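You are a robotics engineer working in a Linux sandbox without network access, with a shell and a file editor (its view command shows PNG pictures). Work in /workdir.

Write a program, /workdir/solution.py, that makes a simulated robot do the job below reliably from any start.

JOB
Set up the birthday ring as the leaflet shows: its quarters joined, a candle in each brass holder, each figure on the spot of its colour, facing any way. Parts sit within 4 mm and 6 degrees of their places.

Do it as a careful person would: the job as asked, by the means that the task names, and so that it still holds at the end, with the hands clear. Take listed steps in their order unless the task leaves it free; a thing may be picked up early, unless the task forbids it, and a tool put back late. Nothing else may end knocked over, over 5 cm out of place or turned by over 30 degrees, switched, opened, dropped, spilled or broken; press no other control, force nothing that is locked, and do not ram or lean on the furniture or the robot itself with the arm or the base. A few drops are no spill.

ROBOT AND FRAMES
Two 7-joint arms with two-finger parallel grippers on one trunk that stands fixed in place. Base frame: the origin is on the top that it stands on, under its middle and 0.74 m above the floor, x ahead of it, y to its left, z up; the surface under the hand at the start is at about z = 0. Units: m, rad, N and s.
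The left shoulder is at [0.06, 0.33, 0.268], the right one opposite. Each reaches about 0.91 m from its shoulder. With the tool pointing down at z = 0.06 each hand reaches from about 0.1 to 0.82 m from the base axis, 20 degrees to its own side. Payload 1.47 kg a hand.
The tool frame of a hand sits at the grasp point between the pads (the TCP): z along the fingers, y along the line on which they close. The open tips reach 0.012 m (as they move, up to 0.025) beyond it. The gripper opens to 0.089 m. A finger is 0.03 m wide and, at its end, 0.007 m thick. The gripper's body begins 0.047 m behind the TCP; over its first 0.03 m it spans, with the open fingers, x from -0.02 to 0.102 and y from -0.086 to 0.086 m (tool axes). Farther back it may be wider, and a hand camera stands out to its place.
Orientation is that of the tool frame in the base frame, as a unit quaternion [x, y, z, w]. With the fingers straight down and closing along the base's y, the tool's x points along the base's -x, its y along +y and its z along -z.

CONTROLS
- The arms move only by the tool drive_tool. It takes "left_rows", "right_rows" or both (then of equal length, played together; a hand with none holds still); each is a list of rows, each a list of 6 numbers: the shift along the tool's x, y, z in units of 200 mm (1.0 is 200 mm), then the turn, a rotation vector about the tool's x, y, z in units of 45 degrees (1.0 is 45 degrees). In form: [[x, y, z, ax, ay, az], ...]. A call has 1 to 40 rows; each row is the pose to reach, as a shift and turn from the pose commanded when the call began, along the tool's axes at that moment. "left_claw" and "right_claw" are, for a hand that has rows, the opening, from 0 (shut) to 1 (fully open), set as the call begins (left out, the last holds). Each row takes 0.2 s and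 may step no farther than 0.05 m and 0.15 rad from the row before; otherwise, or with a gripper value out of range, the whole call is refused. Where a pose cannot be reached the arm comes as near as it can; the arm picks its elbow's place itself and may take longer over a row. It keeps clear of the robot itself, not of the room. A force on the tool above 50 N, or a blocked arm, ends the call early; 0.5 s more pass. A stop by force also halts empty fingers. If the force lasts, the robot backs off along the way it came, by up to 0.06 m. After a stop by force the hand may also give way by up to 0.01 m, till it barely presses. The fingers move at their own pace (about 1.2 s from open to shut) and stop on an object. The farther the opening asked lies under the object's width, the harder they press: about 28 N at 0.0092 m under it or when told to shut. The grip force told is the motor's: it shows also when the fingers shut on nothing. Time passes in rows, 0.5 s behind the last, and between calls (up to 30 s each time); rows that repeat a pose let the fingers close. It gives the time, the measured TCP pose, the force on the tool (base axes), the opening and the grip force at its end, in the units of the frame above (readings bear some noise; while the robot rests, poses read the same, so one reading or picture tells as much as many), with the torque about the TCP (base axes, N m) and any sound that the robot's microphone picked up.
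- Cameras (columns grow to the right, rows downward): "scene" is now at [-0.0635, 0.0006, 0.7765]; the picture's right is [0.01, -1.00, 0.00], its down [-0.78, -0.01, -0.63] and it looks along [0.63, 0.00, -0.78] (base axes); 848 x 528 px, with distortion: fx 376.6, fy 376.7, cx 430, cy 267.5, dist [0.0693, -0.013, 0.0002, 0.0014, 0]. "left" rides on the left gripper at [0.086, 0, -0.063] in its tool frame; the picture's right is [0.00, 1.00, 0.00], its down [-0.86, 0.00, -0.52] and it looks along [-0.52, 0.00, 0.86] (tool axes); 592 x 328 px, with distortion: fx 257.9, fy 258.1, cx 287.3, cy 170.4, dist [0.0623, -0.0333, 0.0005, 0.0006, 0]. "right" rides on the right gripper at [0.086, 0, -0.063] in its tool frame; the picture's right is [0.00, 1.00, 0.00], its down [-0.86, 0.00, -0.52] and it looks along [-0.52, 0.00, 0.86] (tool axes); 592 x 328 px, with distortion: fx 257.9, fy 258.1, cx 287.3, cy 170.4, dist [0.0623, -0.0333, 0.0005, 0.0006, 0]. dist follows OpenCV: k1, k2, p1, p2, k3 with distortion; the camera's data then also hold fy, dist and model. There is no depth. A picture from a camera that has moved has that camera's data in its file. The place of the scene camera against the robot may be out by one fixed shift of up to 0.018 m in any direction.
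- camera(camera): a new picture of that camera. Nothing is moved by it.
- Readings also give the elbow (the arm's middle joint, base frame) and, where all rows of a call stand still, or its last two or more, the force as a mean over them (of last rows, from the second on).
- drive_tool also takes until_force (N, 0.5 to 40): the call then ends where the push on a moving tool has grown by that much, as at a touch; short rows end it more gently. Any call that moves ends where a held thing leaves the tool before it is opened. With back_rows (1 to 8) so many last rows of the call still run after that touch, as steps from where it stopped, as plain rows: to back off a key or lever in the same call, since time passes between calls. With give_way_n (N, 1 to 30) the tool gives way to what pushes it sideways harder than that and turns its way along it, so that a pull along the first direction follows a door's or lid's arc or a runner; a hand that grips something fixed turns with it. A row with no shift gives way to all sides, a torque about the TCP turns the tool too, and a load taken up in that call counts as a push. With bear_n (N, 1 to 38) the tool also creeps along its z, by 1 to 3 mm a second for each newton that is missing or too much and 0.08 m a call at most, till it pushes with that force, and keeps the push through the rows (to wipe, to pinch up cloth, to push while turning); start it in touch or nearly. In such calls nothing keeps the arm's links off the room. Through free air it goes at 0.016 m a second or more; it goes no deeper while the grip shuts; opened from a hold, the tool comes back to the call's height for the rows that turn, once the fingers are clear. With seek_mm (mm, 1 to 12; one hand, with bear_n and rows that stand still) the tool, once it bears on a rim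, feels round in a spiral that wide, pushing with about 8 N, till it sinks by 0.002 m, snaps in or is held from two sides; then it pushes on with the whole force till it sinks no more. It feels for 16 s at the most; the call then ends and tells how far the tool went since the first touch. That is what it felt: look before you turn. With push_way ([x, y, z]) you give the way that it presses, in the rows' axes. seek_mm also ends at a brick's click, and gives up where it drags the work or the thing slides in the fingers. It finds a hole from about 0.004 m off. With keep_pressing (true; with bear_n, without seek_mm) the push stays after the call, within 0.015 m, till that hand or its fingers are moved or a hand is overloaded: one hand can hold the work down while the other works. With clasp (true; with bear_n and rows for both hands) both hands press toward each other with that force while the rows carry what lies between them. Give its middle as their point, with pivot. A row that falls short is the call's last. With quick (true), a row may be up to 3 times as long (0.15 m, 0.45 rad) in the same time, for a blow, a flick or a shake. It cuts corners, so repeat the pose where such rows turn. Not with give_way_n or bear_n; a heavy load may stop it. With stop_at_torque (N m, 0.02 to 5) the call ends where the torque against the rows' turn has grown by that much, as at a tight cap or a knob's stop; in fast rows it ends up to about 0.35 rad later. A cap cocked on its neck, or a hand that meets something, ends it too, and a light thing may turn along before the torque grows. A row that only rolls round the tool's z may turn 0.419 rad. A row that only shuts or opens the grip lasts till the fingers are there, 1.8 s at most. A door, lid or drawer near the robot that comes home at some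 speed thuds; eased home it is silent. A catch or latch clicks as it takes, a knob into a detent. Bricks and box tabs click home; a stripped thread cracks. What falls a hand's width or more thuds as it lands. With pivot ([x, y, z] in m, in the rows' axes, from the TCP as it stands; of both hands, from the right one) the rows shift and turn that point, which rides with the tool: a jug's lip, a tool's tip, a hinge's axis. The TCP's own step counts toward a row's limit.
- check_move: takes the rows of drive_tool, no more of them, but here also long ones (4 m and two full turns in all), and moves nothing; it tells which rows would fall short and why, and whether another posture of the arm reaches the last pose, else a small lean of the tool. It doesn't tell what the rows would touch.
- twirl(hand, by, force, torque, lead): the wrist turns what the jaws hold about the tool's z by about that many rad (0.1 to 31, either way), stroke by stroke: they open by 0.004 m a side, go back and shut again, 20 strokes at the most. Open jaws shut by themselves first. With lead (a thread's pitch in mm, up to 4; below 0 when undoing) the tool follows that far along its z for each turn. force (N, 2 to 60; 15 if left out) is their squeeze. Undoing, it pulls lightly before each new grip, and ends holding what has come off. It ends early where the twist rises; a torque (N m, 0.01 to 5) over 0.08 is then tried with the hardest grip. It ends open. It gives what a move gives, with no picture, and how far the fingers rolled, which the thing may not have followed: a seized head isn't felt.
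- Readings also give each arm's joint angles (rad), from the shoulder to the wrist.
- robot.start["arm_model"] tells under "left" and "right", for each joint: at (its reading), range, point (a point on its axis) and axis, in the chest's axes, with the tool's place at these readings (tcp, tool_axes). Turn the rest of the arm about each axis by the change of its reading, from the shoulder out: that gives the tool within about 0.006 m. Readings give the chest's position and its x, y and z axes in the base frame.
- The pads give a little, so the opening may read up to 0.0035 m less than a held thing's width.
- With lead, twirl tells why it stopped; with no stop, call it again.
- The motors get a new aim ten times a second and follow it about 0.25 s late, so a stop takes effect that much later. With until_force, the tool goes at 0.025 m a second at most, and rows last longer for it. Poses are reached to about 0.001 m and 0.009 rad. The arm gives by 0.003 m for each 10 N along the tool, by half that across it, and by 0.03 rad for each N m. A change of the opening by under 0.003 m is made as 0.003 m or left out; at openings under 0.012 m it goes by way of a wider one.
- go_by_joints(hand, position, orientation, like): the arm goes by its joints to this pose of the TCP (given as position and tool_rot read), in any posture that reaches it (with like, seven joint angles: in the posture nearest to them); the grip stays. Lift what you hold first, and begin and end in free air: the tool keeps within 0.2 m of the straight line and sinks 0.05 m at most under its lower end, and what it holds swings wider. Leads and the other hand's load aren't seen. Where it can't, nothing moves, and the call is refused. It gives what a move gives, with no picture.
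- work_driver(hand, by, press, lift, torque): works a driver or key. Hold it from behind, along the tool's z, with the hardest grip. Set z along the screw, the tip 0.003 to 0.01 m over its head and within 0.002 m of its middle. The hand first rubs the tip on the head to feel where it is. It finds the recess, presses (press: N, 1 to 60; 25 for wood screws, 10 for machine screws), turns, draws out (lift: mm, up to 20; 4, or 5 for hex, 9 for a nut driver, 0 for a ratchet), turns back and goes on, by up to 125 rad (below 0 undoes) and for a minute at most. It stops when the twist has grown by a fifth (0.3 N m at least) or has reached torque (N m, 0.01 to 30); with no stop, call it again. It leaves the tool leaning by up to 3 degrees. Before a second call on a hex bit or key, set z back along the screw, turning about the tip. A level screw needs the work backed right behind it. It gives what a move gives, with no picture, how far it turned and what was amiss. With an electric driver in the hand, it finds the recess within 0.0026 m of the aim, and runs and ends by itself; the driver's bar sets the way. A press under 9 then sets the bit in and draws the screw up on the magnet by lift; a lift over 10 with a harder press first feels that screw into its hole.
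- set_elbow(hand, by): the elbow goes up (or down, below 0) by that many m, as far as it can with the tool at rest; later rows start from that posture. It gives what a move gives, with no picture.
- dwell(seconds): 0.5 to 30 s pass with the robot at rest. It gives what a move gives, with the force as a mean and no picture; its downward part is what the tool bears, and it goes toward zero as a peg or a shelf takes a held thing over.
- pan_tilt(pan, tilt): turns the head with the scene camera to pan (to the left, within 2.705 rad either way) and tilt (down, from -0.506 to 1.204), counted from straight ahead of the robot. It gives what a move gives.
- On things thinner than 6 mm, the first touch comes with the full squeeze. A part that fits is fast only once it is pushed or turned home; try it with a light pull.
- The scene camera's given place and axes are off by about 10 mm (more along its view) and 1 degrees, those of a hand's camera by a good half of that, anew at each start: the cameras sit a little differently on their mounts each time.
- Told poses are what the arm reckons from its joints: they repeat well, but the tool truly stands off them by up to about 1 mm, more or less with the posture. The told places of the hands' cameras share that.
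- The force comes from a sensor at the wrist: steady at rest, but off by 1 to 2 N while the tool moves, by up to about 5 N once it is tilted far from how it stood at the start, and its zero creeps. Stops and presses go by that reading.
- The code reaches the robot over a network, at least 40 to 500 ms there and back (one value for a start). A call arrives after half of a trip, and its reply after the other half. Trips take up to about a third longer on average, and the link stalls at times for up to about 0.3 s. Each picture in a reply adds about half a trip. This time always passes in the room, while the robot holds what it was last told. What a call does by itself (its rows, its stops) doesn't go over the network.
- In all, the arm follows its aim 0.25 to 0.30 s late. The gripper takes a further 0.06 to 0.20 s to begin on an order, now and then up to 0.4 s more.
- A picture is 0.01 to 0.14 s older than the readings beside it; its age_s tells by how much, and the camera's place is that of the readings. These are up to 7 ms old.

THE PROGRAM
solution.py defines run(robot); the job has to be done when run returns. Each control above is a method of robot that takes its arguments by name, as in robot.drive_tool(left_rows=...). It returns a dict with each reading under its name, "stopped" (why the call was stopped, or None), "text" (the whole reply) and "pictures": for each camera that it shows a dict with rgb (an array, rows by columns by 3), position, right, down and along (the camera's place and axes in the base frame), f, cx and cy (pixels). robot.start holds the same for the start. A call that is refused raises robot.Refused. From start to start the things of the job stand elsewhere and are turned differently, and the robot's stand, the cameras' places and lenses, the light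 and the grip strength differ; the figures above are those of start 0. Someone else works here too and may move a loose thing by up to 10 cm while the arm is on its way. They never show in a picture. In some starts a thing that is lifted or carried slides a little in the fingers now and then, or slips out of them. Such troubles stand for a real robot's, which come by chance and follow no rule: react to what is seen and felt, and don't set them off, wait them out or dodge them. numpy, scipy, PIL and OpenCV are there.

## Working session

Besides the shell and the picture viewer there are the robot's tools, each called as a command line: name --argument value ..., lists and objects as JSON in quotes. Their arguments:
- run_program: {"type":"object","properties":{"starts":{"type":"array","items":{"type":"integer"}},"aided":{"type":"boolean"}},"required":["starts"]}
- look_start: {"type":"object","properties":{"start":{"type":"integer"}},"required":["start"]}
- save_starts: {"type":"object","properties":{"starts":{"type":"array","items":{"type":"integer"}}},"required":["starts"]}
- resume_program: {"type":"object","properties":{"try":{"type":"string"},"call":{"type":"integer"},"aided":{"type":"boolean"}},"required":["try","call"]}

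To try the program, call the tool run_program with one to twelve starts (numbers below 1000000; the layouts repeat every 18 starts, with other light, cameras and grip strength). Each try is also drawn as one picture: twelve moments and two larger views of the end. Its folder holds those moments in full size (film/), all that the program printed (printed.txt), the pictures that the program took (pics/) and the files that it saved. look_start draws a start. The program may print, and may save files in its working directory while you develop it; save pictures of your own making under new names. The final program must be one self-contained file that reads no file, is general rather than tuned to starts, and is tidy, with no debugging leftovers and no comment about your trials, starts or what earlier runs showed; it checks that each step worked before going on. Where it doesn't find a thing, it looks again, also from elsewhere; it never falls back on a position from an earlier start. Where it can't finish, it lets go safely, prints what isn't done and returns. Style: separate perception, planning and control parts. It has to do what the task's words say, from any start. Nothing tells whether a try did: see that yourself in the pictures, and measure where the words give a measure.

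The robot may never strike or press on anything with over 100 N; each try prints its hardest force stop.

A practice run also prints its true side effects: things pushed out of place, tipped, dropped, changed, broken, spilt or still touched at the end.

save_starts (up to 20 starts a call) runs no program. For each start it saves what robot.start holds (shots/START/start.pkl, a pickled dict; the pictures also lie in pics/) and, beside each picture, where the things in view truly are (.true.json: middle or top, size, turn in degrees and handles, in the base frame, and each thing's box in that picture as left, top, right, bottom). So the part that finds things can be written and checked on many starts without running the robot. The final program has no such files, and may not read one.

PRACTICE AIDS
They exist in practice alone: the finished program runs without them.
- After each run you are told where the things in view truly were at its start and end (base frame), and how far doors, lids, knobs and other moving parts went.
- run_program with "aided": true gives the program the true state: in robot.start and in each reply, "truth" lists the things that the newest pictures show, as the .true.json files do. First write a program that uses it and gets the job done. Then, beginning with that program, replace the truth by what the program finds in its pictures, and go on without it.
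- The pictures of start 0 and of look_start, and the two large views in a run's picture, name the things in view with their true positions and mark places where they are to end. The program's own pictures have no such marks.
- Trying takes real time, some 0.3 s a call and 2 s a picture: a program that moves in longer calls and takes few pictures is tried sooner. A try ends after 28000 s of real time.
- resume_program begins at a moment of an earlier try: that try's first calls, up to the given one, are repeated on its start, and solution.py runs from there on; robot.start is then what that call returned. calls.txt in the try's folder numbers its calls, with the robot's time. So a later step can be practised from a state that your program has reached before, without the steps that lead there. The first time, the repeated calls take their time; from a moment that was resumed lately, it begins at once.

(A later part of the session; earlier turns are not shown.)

```bash
cd /workdir && ls && wc -l src/*.py && cat src/a_head.py src/b_geom.py
```

```text
bak
boot.py
build.py
cal0.pkl
cal0.py
cal1.pkl
cal1.py
cals.pkl
core.py
dev.py
dv.py
e1.py
meas.py
mk_arm.py
mont.py
pics
pv.py
rec.py
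replay.py
run_survey.py
runs
shots
sm.py
solution.py
src
start0
sub.py
t1.py
t10.py
t11.py
t12.py
t13.py
t14.py
t15.py
t16.py
t17.py
t18.py
t19.py
t2.py
t20.py
t21.py
t22.py
t23.py
t24.py
t25.py
t26.py
t27.py
t28.py
t29.py
t3.py
t30.py
t31.py
t4.py
t5.py
t6.py
t7.py
t8.py
t9.py
t_all.sh
t_cal.py
t_find.py
t_leaf.py
t_model.py
t_plan.py
t_planall.sh
train.py
util.py
v
x_arm.py
x_ins.py
    22 src/a_head.py
   511 src/b_geom.py
    49 src/c_colours.py
   328 src/d_view.py
   140 src/e_search.py
   189 src/f_scene.py
    80 src/g_grasp.py
   213 src/h_space.py
   310 src/i_plan.py
   165 src/k_arm.py
   128 src/l_look.py
   166 src/m_handle.py
   157 src/n_job.py
  2458 total
"""Sets up the wooden birthday ring in the order of its leaflet.

The file has five parts: geometry (models of the parts and of the robot),
perception (colours, pose fitting, search), planning (grasps, free space, the
ring's site), control (guarded moves, pick, insert) and the job itself.
Lengths are in metres and angles in radians, but outlines are given in mm.
"""
import itertools
from dataclasses import dataclass, field
from functools import lru_cache

import cv2
import numpy as np
from scipy import ndimage
from scipy.spatial import ConvexHull
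from scipy.spatial.transform import Rotation

MM = 1e-3
DEG = np.pi / 180
UP = np.array([0.0, 0.0, 1.0])
NOWHERE = np.empty((0, 3))


# =============================================================================
# Geometry: poses
# =============================================================================

def rotation(vector):
    """Rotation matrix of a rotation vector."""
    return cv2.Rodrigues(np.asarray(vector, float))[0]


def rotation_vector(matrix):
    return Rotation.from_matrix(matrix).as_rotvec()


def rot_x(angle):
    return rotation([angle, 0, 0])


def rot_y(angle):
    return rotation([0, angle, 0])


def rot_z(angle):
    return rotation([0, 0, angle])


def pose(position=(0, 0, 0), axes=None):
    """A 4 x 4 pose from a position and a rotation matrix."""
    result = np.eye(4)
    result[:3, 3] = position
    if axes is not None:
        result[:3, :3] = axes
    return result


def inverse(T):
    return pose(-T[:3, :3].T @ T[:3, 3], T[:3, :3].T)


def apply(T, points):
    return np.asarray(points) @ T[:3, :3].T + T[:3, 3]


def shifted(T, shift):
    return pose(T[:3, 3] + shift, T[:3, :3])


def turned(T, vector, about):
    """The pose turned by a rotation vector about a point."""
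    turn = rotation(vector)
    return pose(about + turn @ (T[:3, 3] - about), turn @ T[:3, :3])


def unit(vector):
    vector = np.asarray(vector, float)
    return vector / (np.linalg.norm(vector, axis=-1, keepdims=True) + 1e-12)


def wrap(angle):
    return (angle + np.pi) % (2 * np.pi) - np.pi


def swing(start, end):
    """The shortest rotation vector that takes one direction to another."""
    axis = np.cross(start, end)
    if np.linalg.norm(axis) < 1e-9 and np.dot(start, end) < 0:
        return np.pi * unit(np.cross(start, [0.6, 0.8, 0.1]))
    return unit(axis) * np.arctan2(np.linalg.norm(axis), np.dot(start, end))


def aligned(T, goal):
    """The pose moved to the goal's place and swung to its axis, without a spin about that."""
    return pose(goal[:3, 3], rotation(swing(T[:3, 2], goal[:3, 2])) @ T[:3, :3])


def line(start, end, step, turn=0.13):
    """Poses in even steps along the straight way from one pose to another."""
    shift, vector = (end - start)[:3, 3], rotation_vector(end[:3, :3] @ start[:3, :3].T)
    count = 1 + int(max(np.linalg.norm(shift) / step, np.linalg.norm(vector) / turn))
    return [pose(start[:3, 3] + share * shift, rotation(share * vector) @ start[:3, :3])
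            for share in np.arange(1, count + 1) / count]


def difference(first, second, point):
    """How far a point moves, and by what angle, between two poses of one thing."""
    motion = second @ inverse(first)
    return np.linalg.norm(apply(motion, point) - point), np.linalg.norm(rotation_vector(motion[:3, :3]))


def tilt_of(T):
    """The angle between a part's axis and the vertical."""
    return np.arccos(np.clip(T[2, 2], -1, 1))


def yaw_of(T):
    return np.arctan2(T[1, 0], T[0, 0])


def polar(radius, angle):
    return np.array([radius * np.cos(angle), radius * np.sin(angle), 0.0])


def tool_axes(azimuth, lean=(0, 0, 0)):
    """Fingers down and the camera towards the azimuth, then leant by a level rotation vector."""
    return rotation(lean) @ rot_z(azimuth) @ np.diag([1.0, -1.0, -1.0])


def azimuth_and_lean(T):
    """The inverse of tool_axes."""
    lean = swing(-UP, T[:3, 2])
    return yaw_of(rotation(-lean) @ T[:3, :3]), lean


SPINS = np.array([pose(axes=rot_z(degrees * DEG)) for degrees in range(0, 360, 15)])


# =============================================================================
# Geometry: shapes as unions of convex solids
# =============================================================================

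MATERIALS = ("red", "green", "blue", "yellow", "orange", "pink", "purple", "white", "brass",
             "bore", "wax", "brown", "wood", "board", "table", "floor", "black", "hole")
MATERIAL = {name: index for index, name in enumerate(MATERIALS)}


class Shape:
    """Convex solids, each given as (material, corners in mm), with samples of edges and faces."""

    def __init__(self, solids, spacing=1.5 * MM, sidedness=1):
        self.sidedness = sidedness
        hulls = [ConvexHull(np.array(corners, float) * MM) for _, corners in solids]
        planes = [np.unique(hull.equations.round(7), axis=0) for hull in hulls]
        self.materials = np.array([MATERIAL[material] for material, _ in solids])
        self.planes = np.concatenate(planes)
        self.first_plane = np.cumsum([0] + [len(block) for block in planes[:-1]])
        self.solid_corners = [hull.points[hull.vertices] for hull in hulls]
        self.corners = np.concatenate(self.solid_corners)
        self.middle = (self.corners.min(0) + self.corners.max(0)) / 2
        self.half_size = self.corners.max(0) - self.middle
        self.radius = np.linalg.norm(self.corners - self.middle, axis=1).max()
        self._sample_edges(hulls, spacing)
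        self._sample_faces(hulls, 2 * spacing)
        outline = np.concatenate([self.corners, self.edge_points])
        cells = np.floor(outline / min(2 * spacing, 5 * MM))
        self.probes = outline[np.unique(cells, axis=0, return_index=True)[1]]

    def _sample_edges(self, hulls, spacing):
        rows = []
        for index, hull in enumerate(hulls):
            normals = hull.equations[:, :3]
            for face, side in itertools.product(range(len(normals)), range(3)):
                other = hull.neighbors[face, side]
                if other < face or normals[face] @ normals[other] > 0.9999:
                    continue
                a, b = hull.points[np.delete(hull.simplices[face], side)]
                count = max(1, round(np.linalg.norm(b - a) / spacing))
                for share in (np.arange(count) + 0.5) / count:
                    rows.append([*(a + share * (b - a)), *unit(b - a),
                                 *normals[face], *normals[other], index])
        rows = np.array(rows)
        points, first, second = rows[:, :3], rows[:, 6:9], rows[:, 9:12]
        material = self.materials[rows[:, 12].astype(int)]
        seam = np.zeros(len(rows), bool)
        for probe in (points + 2e-5 * (first - second), points + 2e-5 * (second - first)):
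            seam |= ((self.solid_distances(probe) < 0)
                     & (self.materials == material[:, None])).any(1)
        self.edge_points, self.edge_tangents = points[~seam], rows[~seam, 3:6]
        self.edge_normals = first[~seam], second[~seam]
        self.edge_materials = material[~seam]

    def _sample_faces(self, hulls, spacing):
        corners = np.concatenate([hull.points[hull.simplices] for hull in hulls])
        normals = np.concatenate([hull.equations[:, :3] for hull in hulls])
        materials = np.repeat(self.materials, [len(hull.simplices) for hull in hulls])
        sides = corners[:, 1:] - corners[:, :1]
        areas = np.cumsum(np.linalg.norm(np.cross(sides[:, 0], sides[:, 1]), axis=1) / 2)
        steps = np.arange(0.5, areas[-1] / spacing ** 2)
        face = np.searchsorted(areas, steps * spacing ** 2)
        shares = np.outer(steps, [0.754877666, 0.569840291]) % 1
        shares = np.where(shares.sum(1, keepdims=True) > 1, 1 - shares, shares)
        points = corners[face, 0] + np.einsum("nk,nkd->nd", shares, sides[face])
        bare = self.solid_distances(points + 2e-5 * normals[face]).min(1) > 0
        self.face_points, self.face_normals = points[bare], normals[face][bare]
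        self.face_materials = materials[face][bare]

    def solid_distances(self, points):
        """For each point and solid a lower bound of their distance, negative inside."""
        heights = points @ self.planes[:, :3].T + self.planes[:, 3]
        return np.maximum.reduceat(heights, self.first_plane, axis=1)

    def distance(self, points, far=0.03):
        """A lower bound of the distance to the nearest point, up to far."""
        points = points[(np.abs(points - self.middle) < self.half_size + far).all(1)]
        return min(far, self.solid_distances(points).min()) if len(points) else far

    def box_distance(self, points):
        """The distance to the nearest point, for a shape that is made of boxes."""
        heights = np.maximum(points @ self.planes[:, :3].T + self.planes[:, 3], 0)
        return np.sqrt(np.add.reduceat(heights ** 2, self.first_plane, axis=1).min())

    def cast(self, origin, directions):
        """For rays in the shape's frame: where each enters (inf if it misses) and the material."""
        slope = (directions @ self.planes[:, :3].T).astype(np.float32)
        height = (self.planes[:, :3] @ origin + self.planes[:, 3]).astype(np.float32)
        slope[slope == 0] = 1e-12
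        reach = -height / slope
        enter = np.maximum.reduceat(np.where(slope < 0, reach, 0), self.first_plane, axis=1)
        leave = np.minimum.reduceat(np.where(slope > 0, reach, np.inf), self.first_plane, axis=1)
        enter[enter >= leave] = np.inf
        depth = enter.min(1)
        return depth, np.where(np.isfinite(depth), self.materials[enter.argmin(1)], -1)


def circle(radius, middle=(0, 0), count=24):
    angles = np.arange(count) * 2 * np.pi / count
    return np.c_[np.cos(angles), np.sin(angles)] * radius + middle


def prism(outline, low, high):
    return [(x, y, z) for x, y in outline for z in (low, high)]


def box(xs, ys, zs):
    return list(itertools.product(xs, ys, zs))


def cutout(outline):
    """A piece of a figure: an outline in x and z, as thick as the figures are."""
    return [(x, y, z) for x, z in outline for y in (-6, 6)]


def taper(low, low_half_width, high, high_half_width):
    return cutout([(-low_half_width, low), (low_half_width, low),
                   (-high_half_width, high), (high_half_width, high)])


# =============================================================================
# Geometry: the parts of the birthday ring
# =============================================================================

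RING_INNER, RING_MIDDLE, RING_OUTER = 85.6 * MM, 110 * MM, 134.4 * MM
RING_HEIGHT, BOARD_HEIGHT = 20 * MM, 9 * MM
PEG_LENGTH = 14 * MM
HOLDER_HEIGHT = 29 * MM
CANDLE_SEAT = 15 * MM
FIGURE_THICKNESS = 12 * MM

# Each quarter's place in the ring, and the spots beside its tenon and beside its socket.
QUARTERS = {"blue": (0, "green", "white"), "red": (90 * DEG, "yellow", "pink"),
            "green": (-90 * DEG, "orange", "blue"), "yellow": (180 * DEG, "purple", "red")}
# The colour of each figure's spot, in the order of the leaflet.
FIGURES = {"star": "yellow", "boat": "blue", "tree": "green", "lighthouse": "white",
           "house": "purple", "four": "red", "heart": "pink", "fish": "orange"}

FURNITURE = ("table", "counter", "leaflet", "peg board", "quarter board")
# The floors of the holes in each kind of thing that has any.
HOLES = {"peg board": np.array(box((-111, -37, 37, 111), (-93, -31, 31, 93), (6,))) * MM,
         "holder": np.array([CANDLE_SEAT * UP]),
         **dict.fromkeys(QUARTERS, np.array([polar(RING_MIDDLE, degrees * DEG) for degrees in (-30, 30, 0)])
                         + (RING_HEIGHT - PEG_LENGTH) * UP)}


def quarter_solids(colour):
    """A quarter about the ring's centre, with x through its middle and the tenon at -45 degrees."""
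    def arc(radius, degrees):
        return polar(radius / MM, degrees * DEG)[:2]

    def at_end(degrees, outline):
        return [rot_z(degrees * DEG)[:2, :2] @ point for point in outline]

    inner, outer = RING_INNER / MM, RING_OUTER / MM
    bounds = np.linspace(-41, 37, 17)
    slices = [[arc(RING_INNER, degrees), arc(RING_OUTER, degrees)] for degrees in bounds]
    outlines = [first + second for first, second in zip(slices, slices[1:])]
    socket_floor = at_end(45, [(inner - 0.9, -12.3), (outer - 0.5, -12.3)])
    outlines += [
        slices[0] + at_end(-45, [(inner, 0.6), (outer, 0.6)]),
        at_end(-45, [(103.6, 0.6), (116.4, 0.6), (119.3, -10.7), (100.7, -10.7)]),
        slices[-1] + socket_floor,
        socket_floor[:1] + at_end(45, [(inner, -0.6), (102.4, -0.6), (99.3, -12.3)]),
        socket_floor[1:] + at_end(45, [(outer, -0.6), (117.6, -0.6), (120.7, -12.3)])]
    solids = [(colour, prism(outline, 0, 20)) for outline in outlines]
    for degrees, spot in zip((-30, 30), QUARTERS[colour][1:]):
        solids.append((spot, prism(circle(17, arc(RING_MIDDLE, degrees), 40), 20, 20.05)))
    for degrees in (-30, 0, 30):
        solids.append(("hole", prism(circle(9, arc(RING_MIDDLE, degrees)), 19, 20.1)))
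    return solids


def figure_solids(name):
    """A figure over the foot of its peg, with x along its width."""
    def star_point(angle):
        corners = [(0, 0), (8.6, -36 * DEG), (20.6, 0), (8.6, 36 * DEG)]
        return cutout([polar(radius, angle + off)[:2] + (0, 45.5) for radius, off in corners])

    def heart_half(side):
        return cutout([*circle(10.5, (8.3 * side, 50)), (0, 25.2)])

    def stem(colour, height):
        return colour, box((-4, 4), (-5.9, 5.9), (17, height))

    bodies = {
        "star": [stem("blue", 38)] + [("yellow", star_point((90 + 72 * k) * DEG)) for k in range(5)],
        "boat": [("blue", taper(17, 12, 29.5, 19.8)), ("brown", taper(29.5, 2, 71, 2)),
                 ("red", cutout([(-2, 33.4), (-16.1, 33.4), (-2, 61.2)])),
                 ("white", cutout([(2, 33.4), (18.7, 33.4), (2, 69)]))],
        "tree": [stem("brown", 27), ("green", taper(27, 18.6, 46, 7)),
                 ("green", taper(46, 13.4, 71, 0))],
        "lighthouse": [("white", taper(17, 12, 32, 9.6)), ("red", taper(32, 9.6, 44, 8.3)),
                       ("white", taper(44, 8.3, 58, 6.8)), ("yellow", taper(58, 5, 66, 5)),
                       ("black", taper(66, 8, 75, 0))],
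        "house": [("purple", taper(17, 14, 43, 14)), ("white", taper(43, 18.4, 61, 0))],
        "four": [("red", box((-9.8, -0.8), (-6, 6), (17, 71))), ("red", taper(31, 18, 39, 18)),
                 ("red", cutout([(-0.8, 71), (-0.8, 56.5), (10, 39), (18, 39)]))],
        "heart": [stem("green", 31), ("pink", heart_half(-1)), ("pink", heart_half(1))],
        "fish": [stem("blue", 31), ("orange", cutout(circle((14.7, 12), (-5.3, 41)))),
                 ("orange", cutout([(7, 41), (20, 29.5), (20, 52.5)]))]}
    return [("wood", prism(circle(7.3), 0, 14)), ("wood", prism(circle(11), 14, 17))] + bodies[name]


def round_solids(name):
    """A holder or a candle over its foot."""
    if name == "holder":
        return [("brass", prism(circle(7.3), 0, 14)), ("brass", prism(circle(10.5), 14, 29)),
                ("bore", prism(circle(7.1), 29, 29.05))]
    return [("wax", prism(circle(6), 0, 80) + prism(circle(4.6), 80, 85.5)
             + prism(circle(1.5), 80, 90))]


def furniture_solids(name):
    """The boards about their middles, the leaflet over its foot, the rest about the table's far left corner."""
    return {
        "table": [("table", box((-900, 0), (-860, 0), (-0.3, 0)))],
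        "counter": [("white", box((-900, -171), (25, 500), (-100, 145))),
                    ("white", box((-900, -152), (7, 500), (145, 170))),
                    ("black", box((-900, -152), (75, 500), (170, 600)))],
        "leaflet": [("white", [(x, y, z) for x, z in ((0, 0), (-150, 270), (-150, 0)) for y in (-215, 215)])],
        "quarter board": [("board", box((-149, 149), (-114, 114), (0, 9)))],
        "peg board": [("board", box((-139, 139), (-118, 118), (0, 20)))]
        + [("hole", prism(circle(8, hole / MM, 12), 19, 20.1)) for hole in HOLES["peg board"][:, :2]]}[name]


@lru_cache(maxsize=None)
def shape_of(kind):
    if kind in FURNITURE:
        return Shape(furniture_solids(kind), 4 * MM if "board" in kind else 10 * MM)
    if kind in QUARTERS:
        return Shape(quarter_solids(kind), 2 * MM)
    return Shape(figure_solids(kind)) if kind in FIGURES else Shape(round_solids(kind), sidedness=0)


@dataclass(eq=False)
class Part:
    """A part of the set: its kind, its pose (None while it is lost) and whether it is in place."""
    kind: str
    T: np.ndarray = None
    placed: bool = False
    last_seen: np.ndarray = None

    def forget(self):
        self.last_seen, self.T, self.placed = self.middle, None, False

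    @property
    def shape(self):
        return shape_of(self.kind)

    @property
    def middle(self):
        return apply(self.T, self.shape.middle)

    @property
    def upright(self):
        return tilt_of(self.T) < 20 * DEG


# =============================================================================
# Geometry: the robot
# =============================================================================

MAX_GAP = 0.0888
PAD_HALF_WIDTH = 15.5 * MM
CAMERA_PLACE = np.array([0.086, 0, -0.063])


def fingertip_reach(gap):
    """How far the fingertips lie beyond the TCP; the linkage swings them out as they close."""
    return 0.012 + 0.055 * (np.sqrt(1 - ((gap / 2 - 0.009) / 0.055) ** 2) - 0.764)


@lru_cache(maxsize=None)
def hand_shape(gap_mm, fingers_only=False):
    """The gripper, its camera and the flange in the tool frame, at an opening in whole mm."""
    tip, half = fingertip_reach(gap_mm * MM) / MM, gap_mm / 2
    solids = []
    for side in (-1, 1):
        def slab(half_width, outline):
            return [(x, side * y, z) for x in (-half_width, half_width) for y, z in outline]

        pad = [(half, tip - 39), (half + 7, tip - 39), (half, tip - 2), (half + 7, tip - 2)]
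        solids += [slab(15.5, pad) + slab(13.5, [(half, tip), (half + 7, tip)]),
                   slab(8.5, [(half + y, tip - z) for y in (7, 13.5) for z in (8, 42)]),
                   slab(15, [(half + 1, tip - 39), (half + 16, tip - 39), (half + 18, tip - 46),
                             (min(half + 20, 45), -50), (min(half + 2, 30), -50)])]
        if not fingers_only:
            elbow = min(half + 51, half * 0.75 + 55)
            solids.append(slab(10, [(half + 16, tip - 42), (half + 33, tip - 58), (half + 10, -50),
                                    (elbow, -37 - 0.013 * half ** 2), (elbow, -48 - 0.011 * half ** 2),
                                    (50, -62 - 0.55 * half)]))
    if not fingers_only:
        def section(back, front, half_width, z):
            return [(x, y * side, z) for side in (-1, 1) for x, y in (
                (back, half_width - 14), (back + 10, half_width),
                (front - 10, half_width), (front, half_width - 14))]

        solids += [section(-22, 30, 47, -46) + section(-25, 33, 54, -56)
                   + section(-33, 36, 52, -105) + section(-39, 39, 45, -152),
                   box((-61, -25), (-18, 18), (-121, -81)),
                   [(x, y, z) for x, z in ((71, -78), (90, -99), (112, -86), (100, -64), (86, -66))
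                    for y in (-16, 16)],
                   [(x, y, z) for x, z in ((35, -127), (35, -112), (80, -82), (86, -94))
                    for y in (-7, 7)],
                   prism(circle(41, count=12), -200, -150), box((-12, 12), (-55, 55), (-177, -152))]
    return Shape([("black", corners) for corners in solids], 5 * MM)


@lru_cache(maxsize=None)
def upper_arm_shape():
    """The upper arm, with x along it and y towards the trunk, where it bulges."""
    return Shape([("white", [(x, y, side * z) for x, half in ((0, 21), (130, 73), (290, 73)) for side in (-1, 1)
                             for y, z in ((-50, half), (85, half), (107, half - 20))])], 20 * MM)


class Kinematics:
    """One arm's joints, from the model that the robot tells."""
    LEVERS = np.array([0.6, 0.6, 0.45, 0.5, 0.3, 0.3, 0.18])

    def __init__(self, model, chest):
        self.zero = np.array(model["at"])
        self.limits = np.array(model["range"])
        self.points = np.array(model["point"]) + chest
        self.axes = unit(model["axis"])
        self.tool = pose(np.array(model["tcp"]) + chest,
                         Rotation.from_matrix(np.array(model["tool_axes"]).T).as_matrix())
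        self.shoulder, self.sense = self.points[0], np.sign(self.axes[0, 2])
        self.margin = 1.5 * MM

    def forward(self, joints):
        """The tool's pose, and a point on each joint's axis and that axis."""
        turn, shift = np.eye(3), np.zeros(3)
        points, axes = np.empty((7, 3)), np.empty((7, 3))
        for index, change in enumerate(joints - self.zero):
            points[index], axes[index] = turn @ self.points[index] + shift, turn @ self.axes[index]
            turn = turn @ rotation(self.axes[index] * change)
            shift = points[index] - turn @ self.points[index]
        return pose(shift, turn) @ self.tool, points, axes

    def heading(self, position):
        return np.arctan2(*(position - self.shoulder)[1::-1])

    def solve(self, T, joints, swivel=1.0):
        """The nearest joints that reach a pose, as the arm picks them, or None; swivel weighs the upper arm's roll."""
        joints = np.array(joints, float)
        for _ in range(30):
            reached, points, axes = self.forward(joints)
            turn = cv2.Rodrigues(T[:3, :3] @ reached[:3, :3].T)[0].ravel()
            error = np.r_[T[:3, 3] - reached[:3, 3], 0.3 * turn]
            if np.abs(error).max() < 3e-4:
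                return joints
            jacobian = np.c_[np.cross(axes, reached[:3, 3] - points), 0.3 * axes].T
            jacobian[:, 2] *= swivel
            step = jacobian.T @ np.linalg.solve(jacobian @ jacobian.T + 2e-4 * np.eye(6), error)
            step[2] *= swivel
            joints += step * min(1, 0.5 / np.abs(step).max())
        return None

    def posture(self, T):
        """The plain, elbow-up joints for a pose, or None where they come near a limit."""
        heading = self.heading(T[:3, 3])
        azimuth, lean = azimuth_and_lean(T)
        roll = wrap(azimuth - heading)
        joints = np.array([self.sense * heading, 0.3, 0, 1.9, 0, 0.95, -self.sense * roll])
        steps = 1 + int(np.linalg.norm(lean) / (20 * DEG))
        for share in np.arange(1, steps + 1) / steps:
            axes = tool_axes(azimuth, share * lean)
            # The wrist's place is kept while the tool is leant, so that no step is out of reach.
            position = T[:3, 3] + 0.25 * (axes[:, 2] - T[:3, 2])
            joints = self.solve(pose(position, axes), joints, 0.3)
            if joints is None:
                return None
        return joints if self.at_ease(joints, 0.25) else None

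    def rolled(self, T, joints, roll):
        """The joints for a pose with the upper arm at a given roll, which swings the elbow aside; or None."""
        return self.solve(T, np.r_[joints[:2], roll, joints[3:]], 0)

    def at_ease(self, joints, margin):
        """Whether all joints keep this far from their limits and the elbow from being stretched."""
        room = np.minimum(joints - self.limits[:, 0], self.limits[:, 1] - joints)
        return room.min() > margin and joints[3] > 0.4 + margin

    def links(self, joints):
        """The upper arm's pose, and points along the forearm and the wrist."""
        tool, points, axes = self.forward(joints)
        along, inward, flange = unit(points[2] - points[1]), self.sense * axes[1], apply(tool, (0, 0, -0.21))
        return (pose(points[1], np.c_[along, inward, np.cross(along, inward)]),
                np.concatenate([np.linspace(points[3], points[5], 8), np.linspace(points[5], flange, 3)]))

    def between(self, start, end, step):
        """Postures in even steps from one to another, each of which moves the hand by about so much."""
        count = 1 + int(np.linalg.norm((end - start) * self.LEVERS) / step)
        return np.linspace(start, end, count + 1)[1:]
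```

```bash
cd /workdir && cat src/k_arm.py src/l_look.py
```

```text
# =============================================================================
# Control: the arms
# =============================================================================

PARKING = {"left": pose((0.44, 0.40, 0.32), tool_axes(0)), "right": pose((0.50, -0.42, 0.30), tool_axes(0))}
# The force that counts as a touch, that with which pegs are pressed, and how far the arm sags by each newton.
TOUCH, PRESS, SAG = 4.0, 5.0, 0.5 * MM


class Mishap(Exception):
    """Something is not as it was expected, so the scene has to be looked at and planned anew."""


class Arm:
    """Moves one hand to poses in the base frame and takes its pictures."""

    def __init__(self, robot, side):
        self.robot, self.side, self.reading = robot, side, robot.start
        self.kinematics = Kinematics(robot.start["arm_model"][side], robot.start["chest position"])
        self.camera = Camera()
        self.told_aim = self.told
        self.parked = False
        self.view = None
        self.load = self.grasp = None

    def read(self, name):
        return np.array(self.reading[f"{self.side}_{name}"])

    @property
    def told(self):
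        return pose(self.read("position"), Rotation.from_quat(self.read("tool_rot")).as_matrix())

    @property
    def T(self):
        return shifted(self.told, self.camera.offset)

    @property
    def aim(self):
        return shifted(self.told_aim, self.camera.offset)

    @property
    def joints(self):
        return self.read("joint angles")

    @property
    def gap(self):
        return float(self.read("finger_gap"))

    def drive(self, poses, gap=None, **options):
        """Plays poses as rows of one call; returns whether the hand got to the last."""
        steps = [inverse(self.aim) @ T for T in poses]
        options[f"{self.side}_rows"] = [
            [*(step[:3, 3] / 0.2).tolist(), *(rotation_vector(step[:3, :3]) / (45 * DEG)).tolist()]
            for step in steps]
        if gap is not None:
            options[f"{self.side}_claw"] = float(np.clip(gap / MAX_GAP, 0, 1))
        return self._note(self.robot.drive_tool(**options), poses[-1])

    def _note(self, reading, goal):
        """Takes in the reply to a move; returns whether the hand got to the goal."""
        self.reading, self.parked = reading, False
        text = self.reading["text"]
        arrived = not (self.reading["stopped"] or "out of reach" in text or "leant on" in text)
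        self.kinematics.margin += 1 * MM * ("upper arm leant on" in text)
        self.told_aim = shifted(goal, -self.camera.offset)
        if not arrived or np.linalg.norm((self.told_aim - self.told)[:3, 3]) > 2.5 * MM:
            self.told_aim = self.told
        if self.load and self.gap < self.grasp.width - 6 * MM:
            load, self.load = self.load, None
            load.T = self.T @ inverse(self.grasp.T)
            load.forget()
            raise Mishap(f"the {load.kind} slipped out of the fingers")
        return arrived

    def go(self, corners, step=0.04, **options):
        """Goes through poses on straight lines; returns whether the hand got to the last."""
        poses = [T for start, end in zip([self.aim, *corners], corners) for T in line(start, end, step)]
        return all(self.drive(poses[start:start + 20], **options) for start in range(0, len(poses), 20))

    def sweep(self, postures, end):
        """Goes by the joints through postures, the last of which is that of a pose; returns whether it got there."""
        steps = [joints for start, corner in zip([self.joints, *postures], postures)
                 if corner is postures[-1] or np.abs(corner - start).max() > 0.01
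                 for joints in self.kinematics.between(start, corner, 0.5)]
        goals = [self.kinematics.forward(joints)[0] for joints in steps[:-1]] + [end]
        return all(self._step(joints, goal) for joints, goal in zip(steps, goals))

    def _step(self, joints, goal):
        try:
            reading = self.robot.go_by_joints(
                hand=self.side, position=(goal[:3, 3] - self.camera.offset).tolist(), like=joints.tolist(),
                orientation=Rotation.from_matrix(goal[:3, :3]).as_quat().tolist())
        except self.robot.Refused:
            return self.go([goal], 0.08, until_force=10)
        return self._note(reading, goal)

    def feel(self, corners, step=0.04, force=TOUCH):
        """Goes slowly through poses and stops at a touch; returns whether there was none."""
        return self.go(corners, step=step, until_force=force)

    def press(self, rows, **options):
        """Lets the hand sink till it bears on something, and eases off there."""
        down = -UP @ self.aim[:3, :3]
        self.drive([self.aim] * rows, bear_n=PRESS, push_way=down.tolist(), **options)
        self.told_aim = self.told
        if not self.reading["stopped"]:
            self.told_aim = shifted(self.told, -PRESS * SAG * UP)

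    def set_gap(self, gap):
        self.drive([self.aim], gap)

    def look(self):
        picture = self.robot.camera(camera=self.side)["pictures"][self.side]
        self.view = View(picture, self.camera, self.told, self.gap)
        if self.load:
            self.load.T = self.view.tool @ inverse(self.grasp.T)
        return self.view


class Pilot:
    """Takes the hands through the free space of the scene, one at a time."""

    def __init__(self, robot, scene):
        self.scene = scene
        self.arms = self.left, self.right = Arm(robot, "left"), Arm(robot, "right")

    def travel(self, arm, end, gap=None, posture=None):
        """Parks the other hand and brings this one to a pose and an opening."""
        for other in self.arms:
            if other is not arm:
                self.park(other)
        self._travel(arm, end, gap, posture)

    def park(self, arm):
        if not arm.parked:
            self._travel(arm, PARKING[arm.side])
            arm.parked = True

    def _travel(self, arm, end, gap=None, posture=None):
        around = Surroundings(self.scene, [arm.load])
        posture = around.posture(arm.kinematics, end) if posture is None else posture
        for attempt in range(0 if posture is None else 4):
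            if attempt:
                self._draw_back(arm, gap)
            carried = [(hand_shape(round(arm.gap / MM)), np.eye(4))]
            if arm.load:
                carried.append((arm.load.shape, inverse(arm.grasp.T)))
            route = find_route(around, arm.kinematics, arm.joints, posture, carried)
            if route:
                if not arm.sweep(route, end):
                    raise Mishap(f"the {arm.side} hand was stopped on its way")
                if gap and abs(gap - arm.gap) > 2 * MM:
                    arm.set_gap(gap)
                return
        raise Mishap(f"there is no free way for the {arm.side} hand")

    @staticmethod
    def _draw_back(arm, gap):
        """Frees a hand that is hemmed in: up a little, towards the shoulder, and with the fingers nearer."""
        if arm.aim[2, 3] < 0.25:
            arm.feel([shifted(arm.aim, polar(-0.015, arm.kinematics.heading(arm.aim[:3, 3])) + 0.03 * UP)])
        if gap and gap < arm.gap:
            arm.set_gap(gap)


# =============================================================================
# Control: looking
# =============================================================================

# Poses that scan the work area, as x, y, z and the camera's azimuth in degrees.
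SCAN = {"right": ((0.58, -0.10, 0.19, 90), (0.66, -0.05, 0.19, 0), (0.68, -0.27, 0.19, 0),
                  (0.56, -0.33, 0.19, -90), (0.50, -0.42, 0.30, 0)),
        "left": ((0.48, 0.17, 0.19, -90), (0.64, 0.17, 0.19, -90), (0.68, 0.10, 0.19, 0), (0.68, 0.30, 0.19, 0),
                 (0.66, 0.35, 0.20, 90), (0.50, 0.35, 0.20, 90), (0.50, 0.28, 0.19, 150))}
# Poses round the blue quarter that calibrate the right camera, as azimuth, pitch and
# roll in degrees and distance; the left hand mirrors them.
ORBIT = ((0, 0, 0, 0.11), (-60, 20, 0, 0.14), (-100, 0, 0, 0.12),
         (20, 0, 22, 0.15), (80, -15, 0, 0.15), (125, 0, 0, 0.14))
# Where the left hand rolls out of its first posture, well away from the counter.
UNWOUND = pose((0.42, 0.26, 0.32), tool_axes(0))
OVERVIEW = {"right": pose((0.56, -0.05, 0.28), tool_axes(0)), "left": pose((0.56, 0.08, 0.26), tool_axes(0))}


class Lookout:
    """Moves the hands' cameras about in order to find the things and to measure them."""

    def __init__(self, pilot, scene):
        self.pilot, self.scene = pilot, scene

    def first_survey(self):
        """Calibrates both cameras on the blue quarter and finds everything, from high above."""
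        left, right = self.pilot.arms
        views = self._views_from(left, [UNWOUND, PARKING["left"]])[1:]
        blues = []
        for arm in (right, left):
            orbit, blue = self._calibrate(arm)
            views += orbit[:2] + self._views_from(arm, self._scan(arm))
            matching = [view for view in orbit + views
                        if view.camera is arm.camera and agreement([view], shape_of("blue"), blue) > 0.3]
            blues.append(apply(calibrate(matching, shape_of("blue"), blue), shape_of("blue").middle))
        right.parked = True
        if np.linalg.norm(blues[0] - blues[1]) < 4 * MM:
            left.camera.offset = left.camera.offset + blues[0] - blues[1]
        self.scene.find_table(views)
        self.scene.find(views)

    def _calibrate(self, arm):
        """Returns an overview, views all round the blue quarter, and its pose."""
        shape, mirror = shape_of("blue"), 1 if arm.side == "right" else -1
        for attempt in range(4):
            views = self._views_from(arm, [shifted(OVERVIEW[arm.side], (0, 0.04 * mirror * attempt, 0))])
            search = Search(views, (0.33, -0.25, 0.02), (0.75, 0.25, 0.02))
            guesses = search.candidates(shape, "blue", [np.eye(3)], [0], (1, 1, 0, 0, 0, 1), 1 + attempt)
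            if not guesses:
                continue
            point = np.clip(apply(guesses[0], shape.middle), (0.45, -0.14, 0), (0.6, 0.14, 1))
            poses = []
            for azimuth, pitch, roll, distance in ORBIT:
                axes = tool_axes(mirror * azimuth * DEG) @ rot_y(pitch * DEG) @ rot_x(mirror * roll * DEG)
                poses.append(pose(point + 5 * MM * UP - distance * axes[:, 2], axes))
            orbit = self._views_from(arm, poses)
            blue = calibrate(orbit, shape, guesses[0])
            if sum(agreement([view], shape, blue) > 0.75 for view in orbit) >= max(4, len(orbit) - 1):
                return views + orbit, blue
            arm.camera.correction, arm.camera.offset = np.eye(4), np.zeros(3)
        raise Mishap(f"the {arm.side} camera could not be calibrated on the blue quarter")

    @staticmethod
    def _scan(arm):
        return [pose(row[:3], tool_axes(row[3] * DEG)) for row in SCAN[arm.side]]

    @staticmethod
    def _views_from(arm, poses):
        """Views from those of the poses that are in reach; they lie so high that the ways between them are free."""
        views = []
        for T in poses:
            posture = arm.kinematics.posture(T)
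            if posture is not None:
                arm.sweep([posture], T)
                views.append(arm.look())
        return views

    def _visit(self, arm, poses):
        """Views from those of the poses to which there is a free way."""
        views = []
        for T in poses:
            try:
                self.pilot.travel(arm, T, MAX_GAP)
            except Mishap:
                continue
            views.append(arm.look())
        return views

    def views_of(self, point, count):
        """Views of a point from several sides, by the arm at work if it can take them."""
        around = Surroundings(self.scene)
        options = [(arm, find_viewpoints(around, arm.kinematics, arm.view, point, count)) for arm in self.pilot.arms]
        arm, poses = min(options, key=lambda option: (
            np.linalg.norm(point - option[0].kinematics.shoulder) + 0.15 * option[0].parked - len(option[1])))
        if poses and np.linalg.norm(poses[0] - arm.aim) > np.linalg.norm(poses[-1] - arm.aim):
            poses.reverse()
        return self._visit(arm, poses)

    def search_near(self, point):
        """Looks again at all that lies round a point, and searches there for what is lost."""
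        views = self.views_of(point, 4)
        self.scene.update(views, [part for part in self.scene.parts
                                  if part.T is not None and np.linalg.norm(part.middle - point) < 0.12])
        reach = np.array([0.2, 0.2, 1])
        area = np.clip([point - reach, point + reach], *WORK_AREA)
        if views and self.scene.lost():
            self.scene.find(views, area)

    def search_everywhere(self):
        """Scans the whole work area again."""
        views = []
        for arm in sorted(self.pilot.arms, key=lambda arm: arm.parked):
            views += self._visit(arm, [OVERVIEW[arm.side], *self._scan(arm)])
        self.scene.update(views)
        self.scene.find(views)

    def inspect(self, site):
        """Measures all parts of the ring anew, each from several sides."""
        arm, views = self.pilot.right, []
        for turn in np.arange(-120, 121, 60) * DEG:
            azimuth = arm.kinematics.heading(site[:3, 3]) + turn
            views += self._visit(arm, [pose(site[:3, 3] + polar(0.03, azimuth) + 0.19 * UP, tool_axes(azimuth))])
        self.scene.update(views, [part for part in self.scene.parts
                                  if part.T is not None and np.linalg.norm(part.middle - site[:3, 3]) < 0.16])
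        if views and self.scene.lost():
            self.scene.find(views)
```

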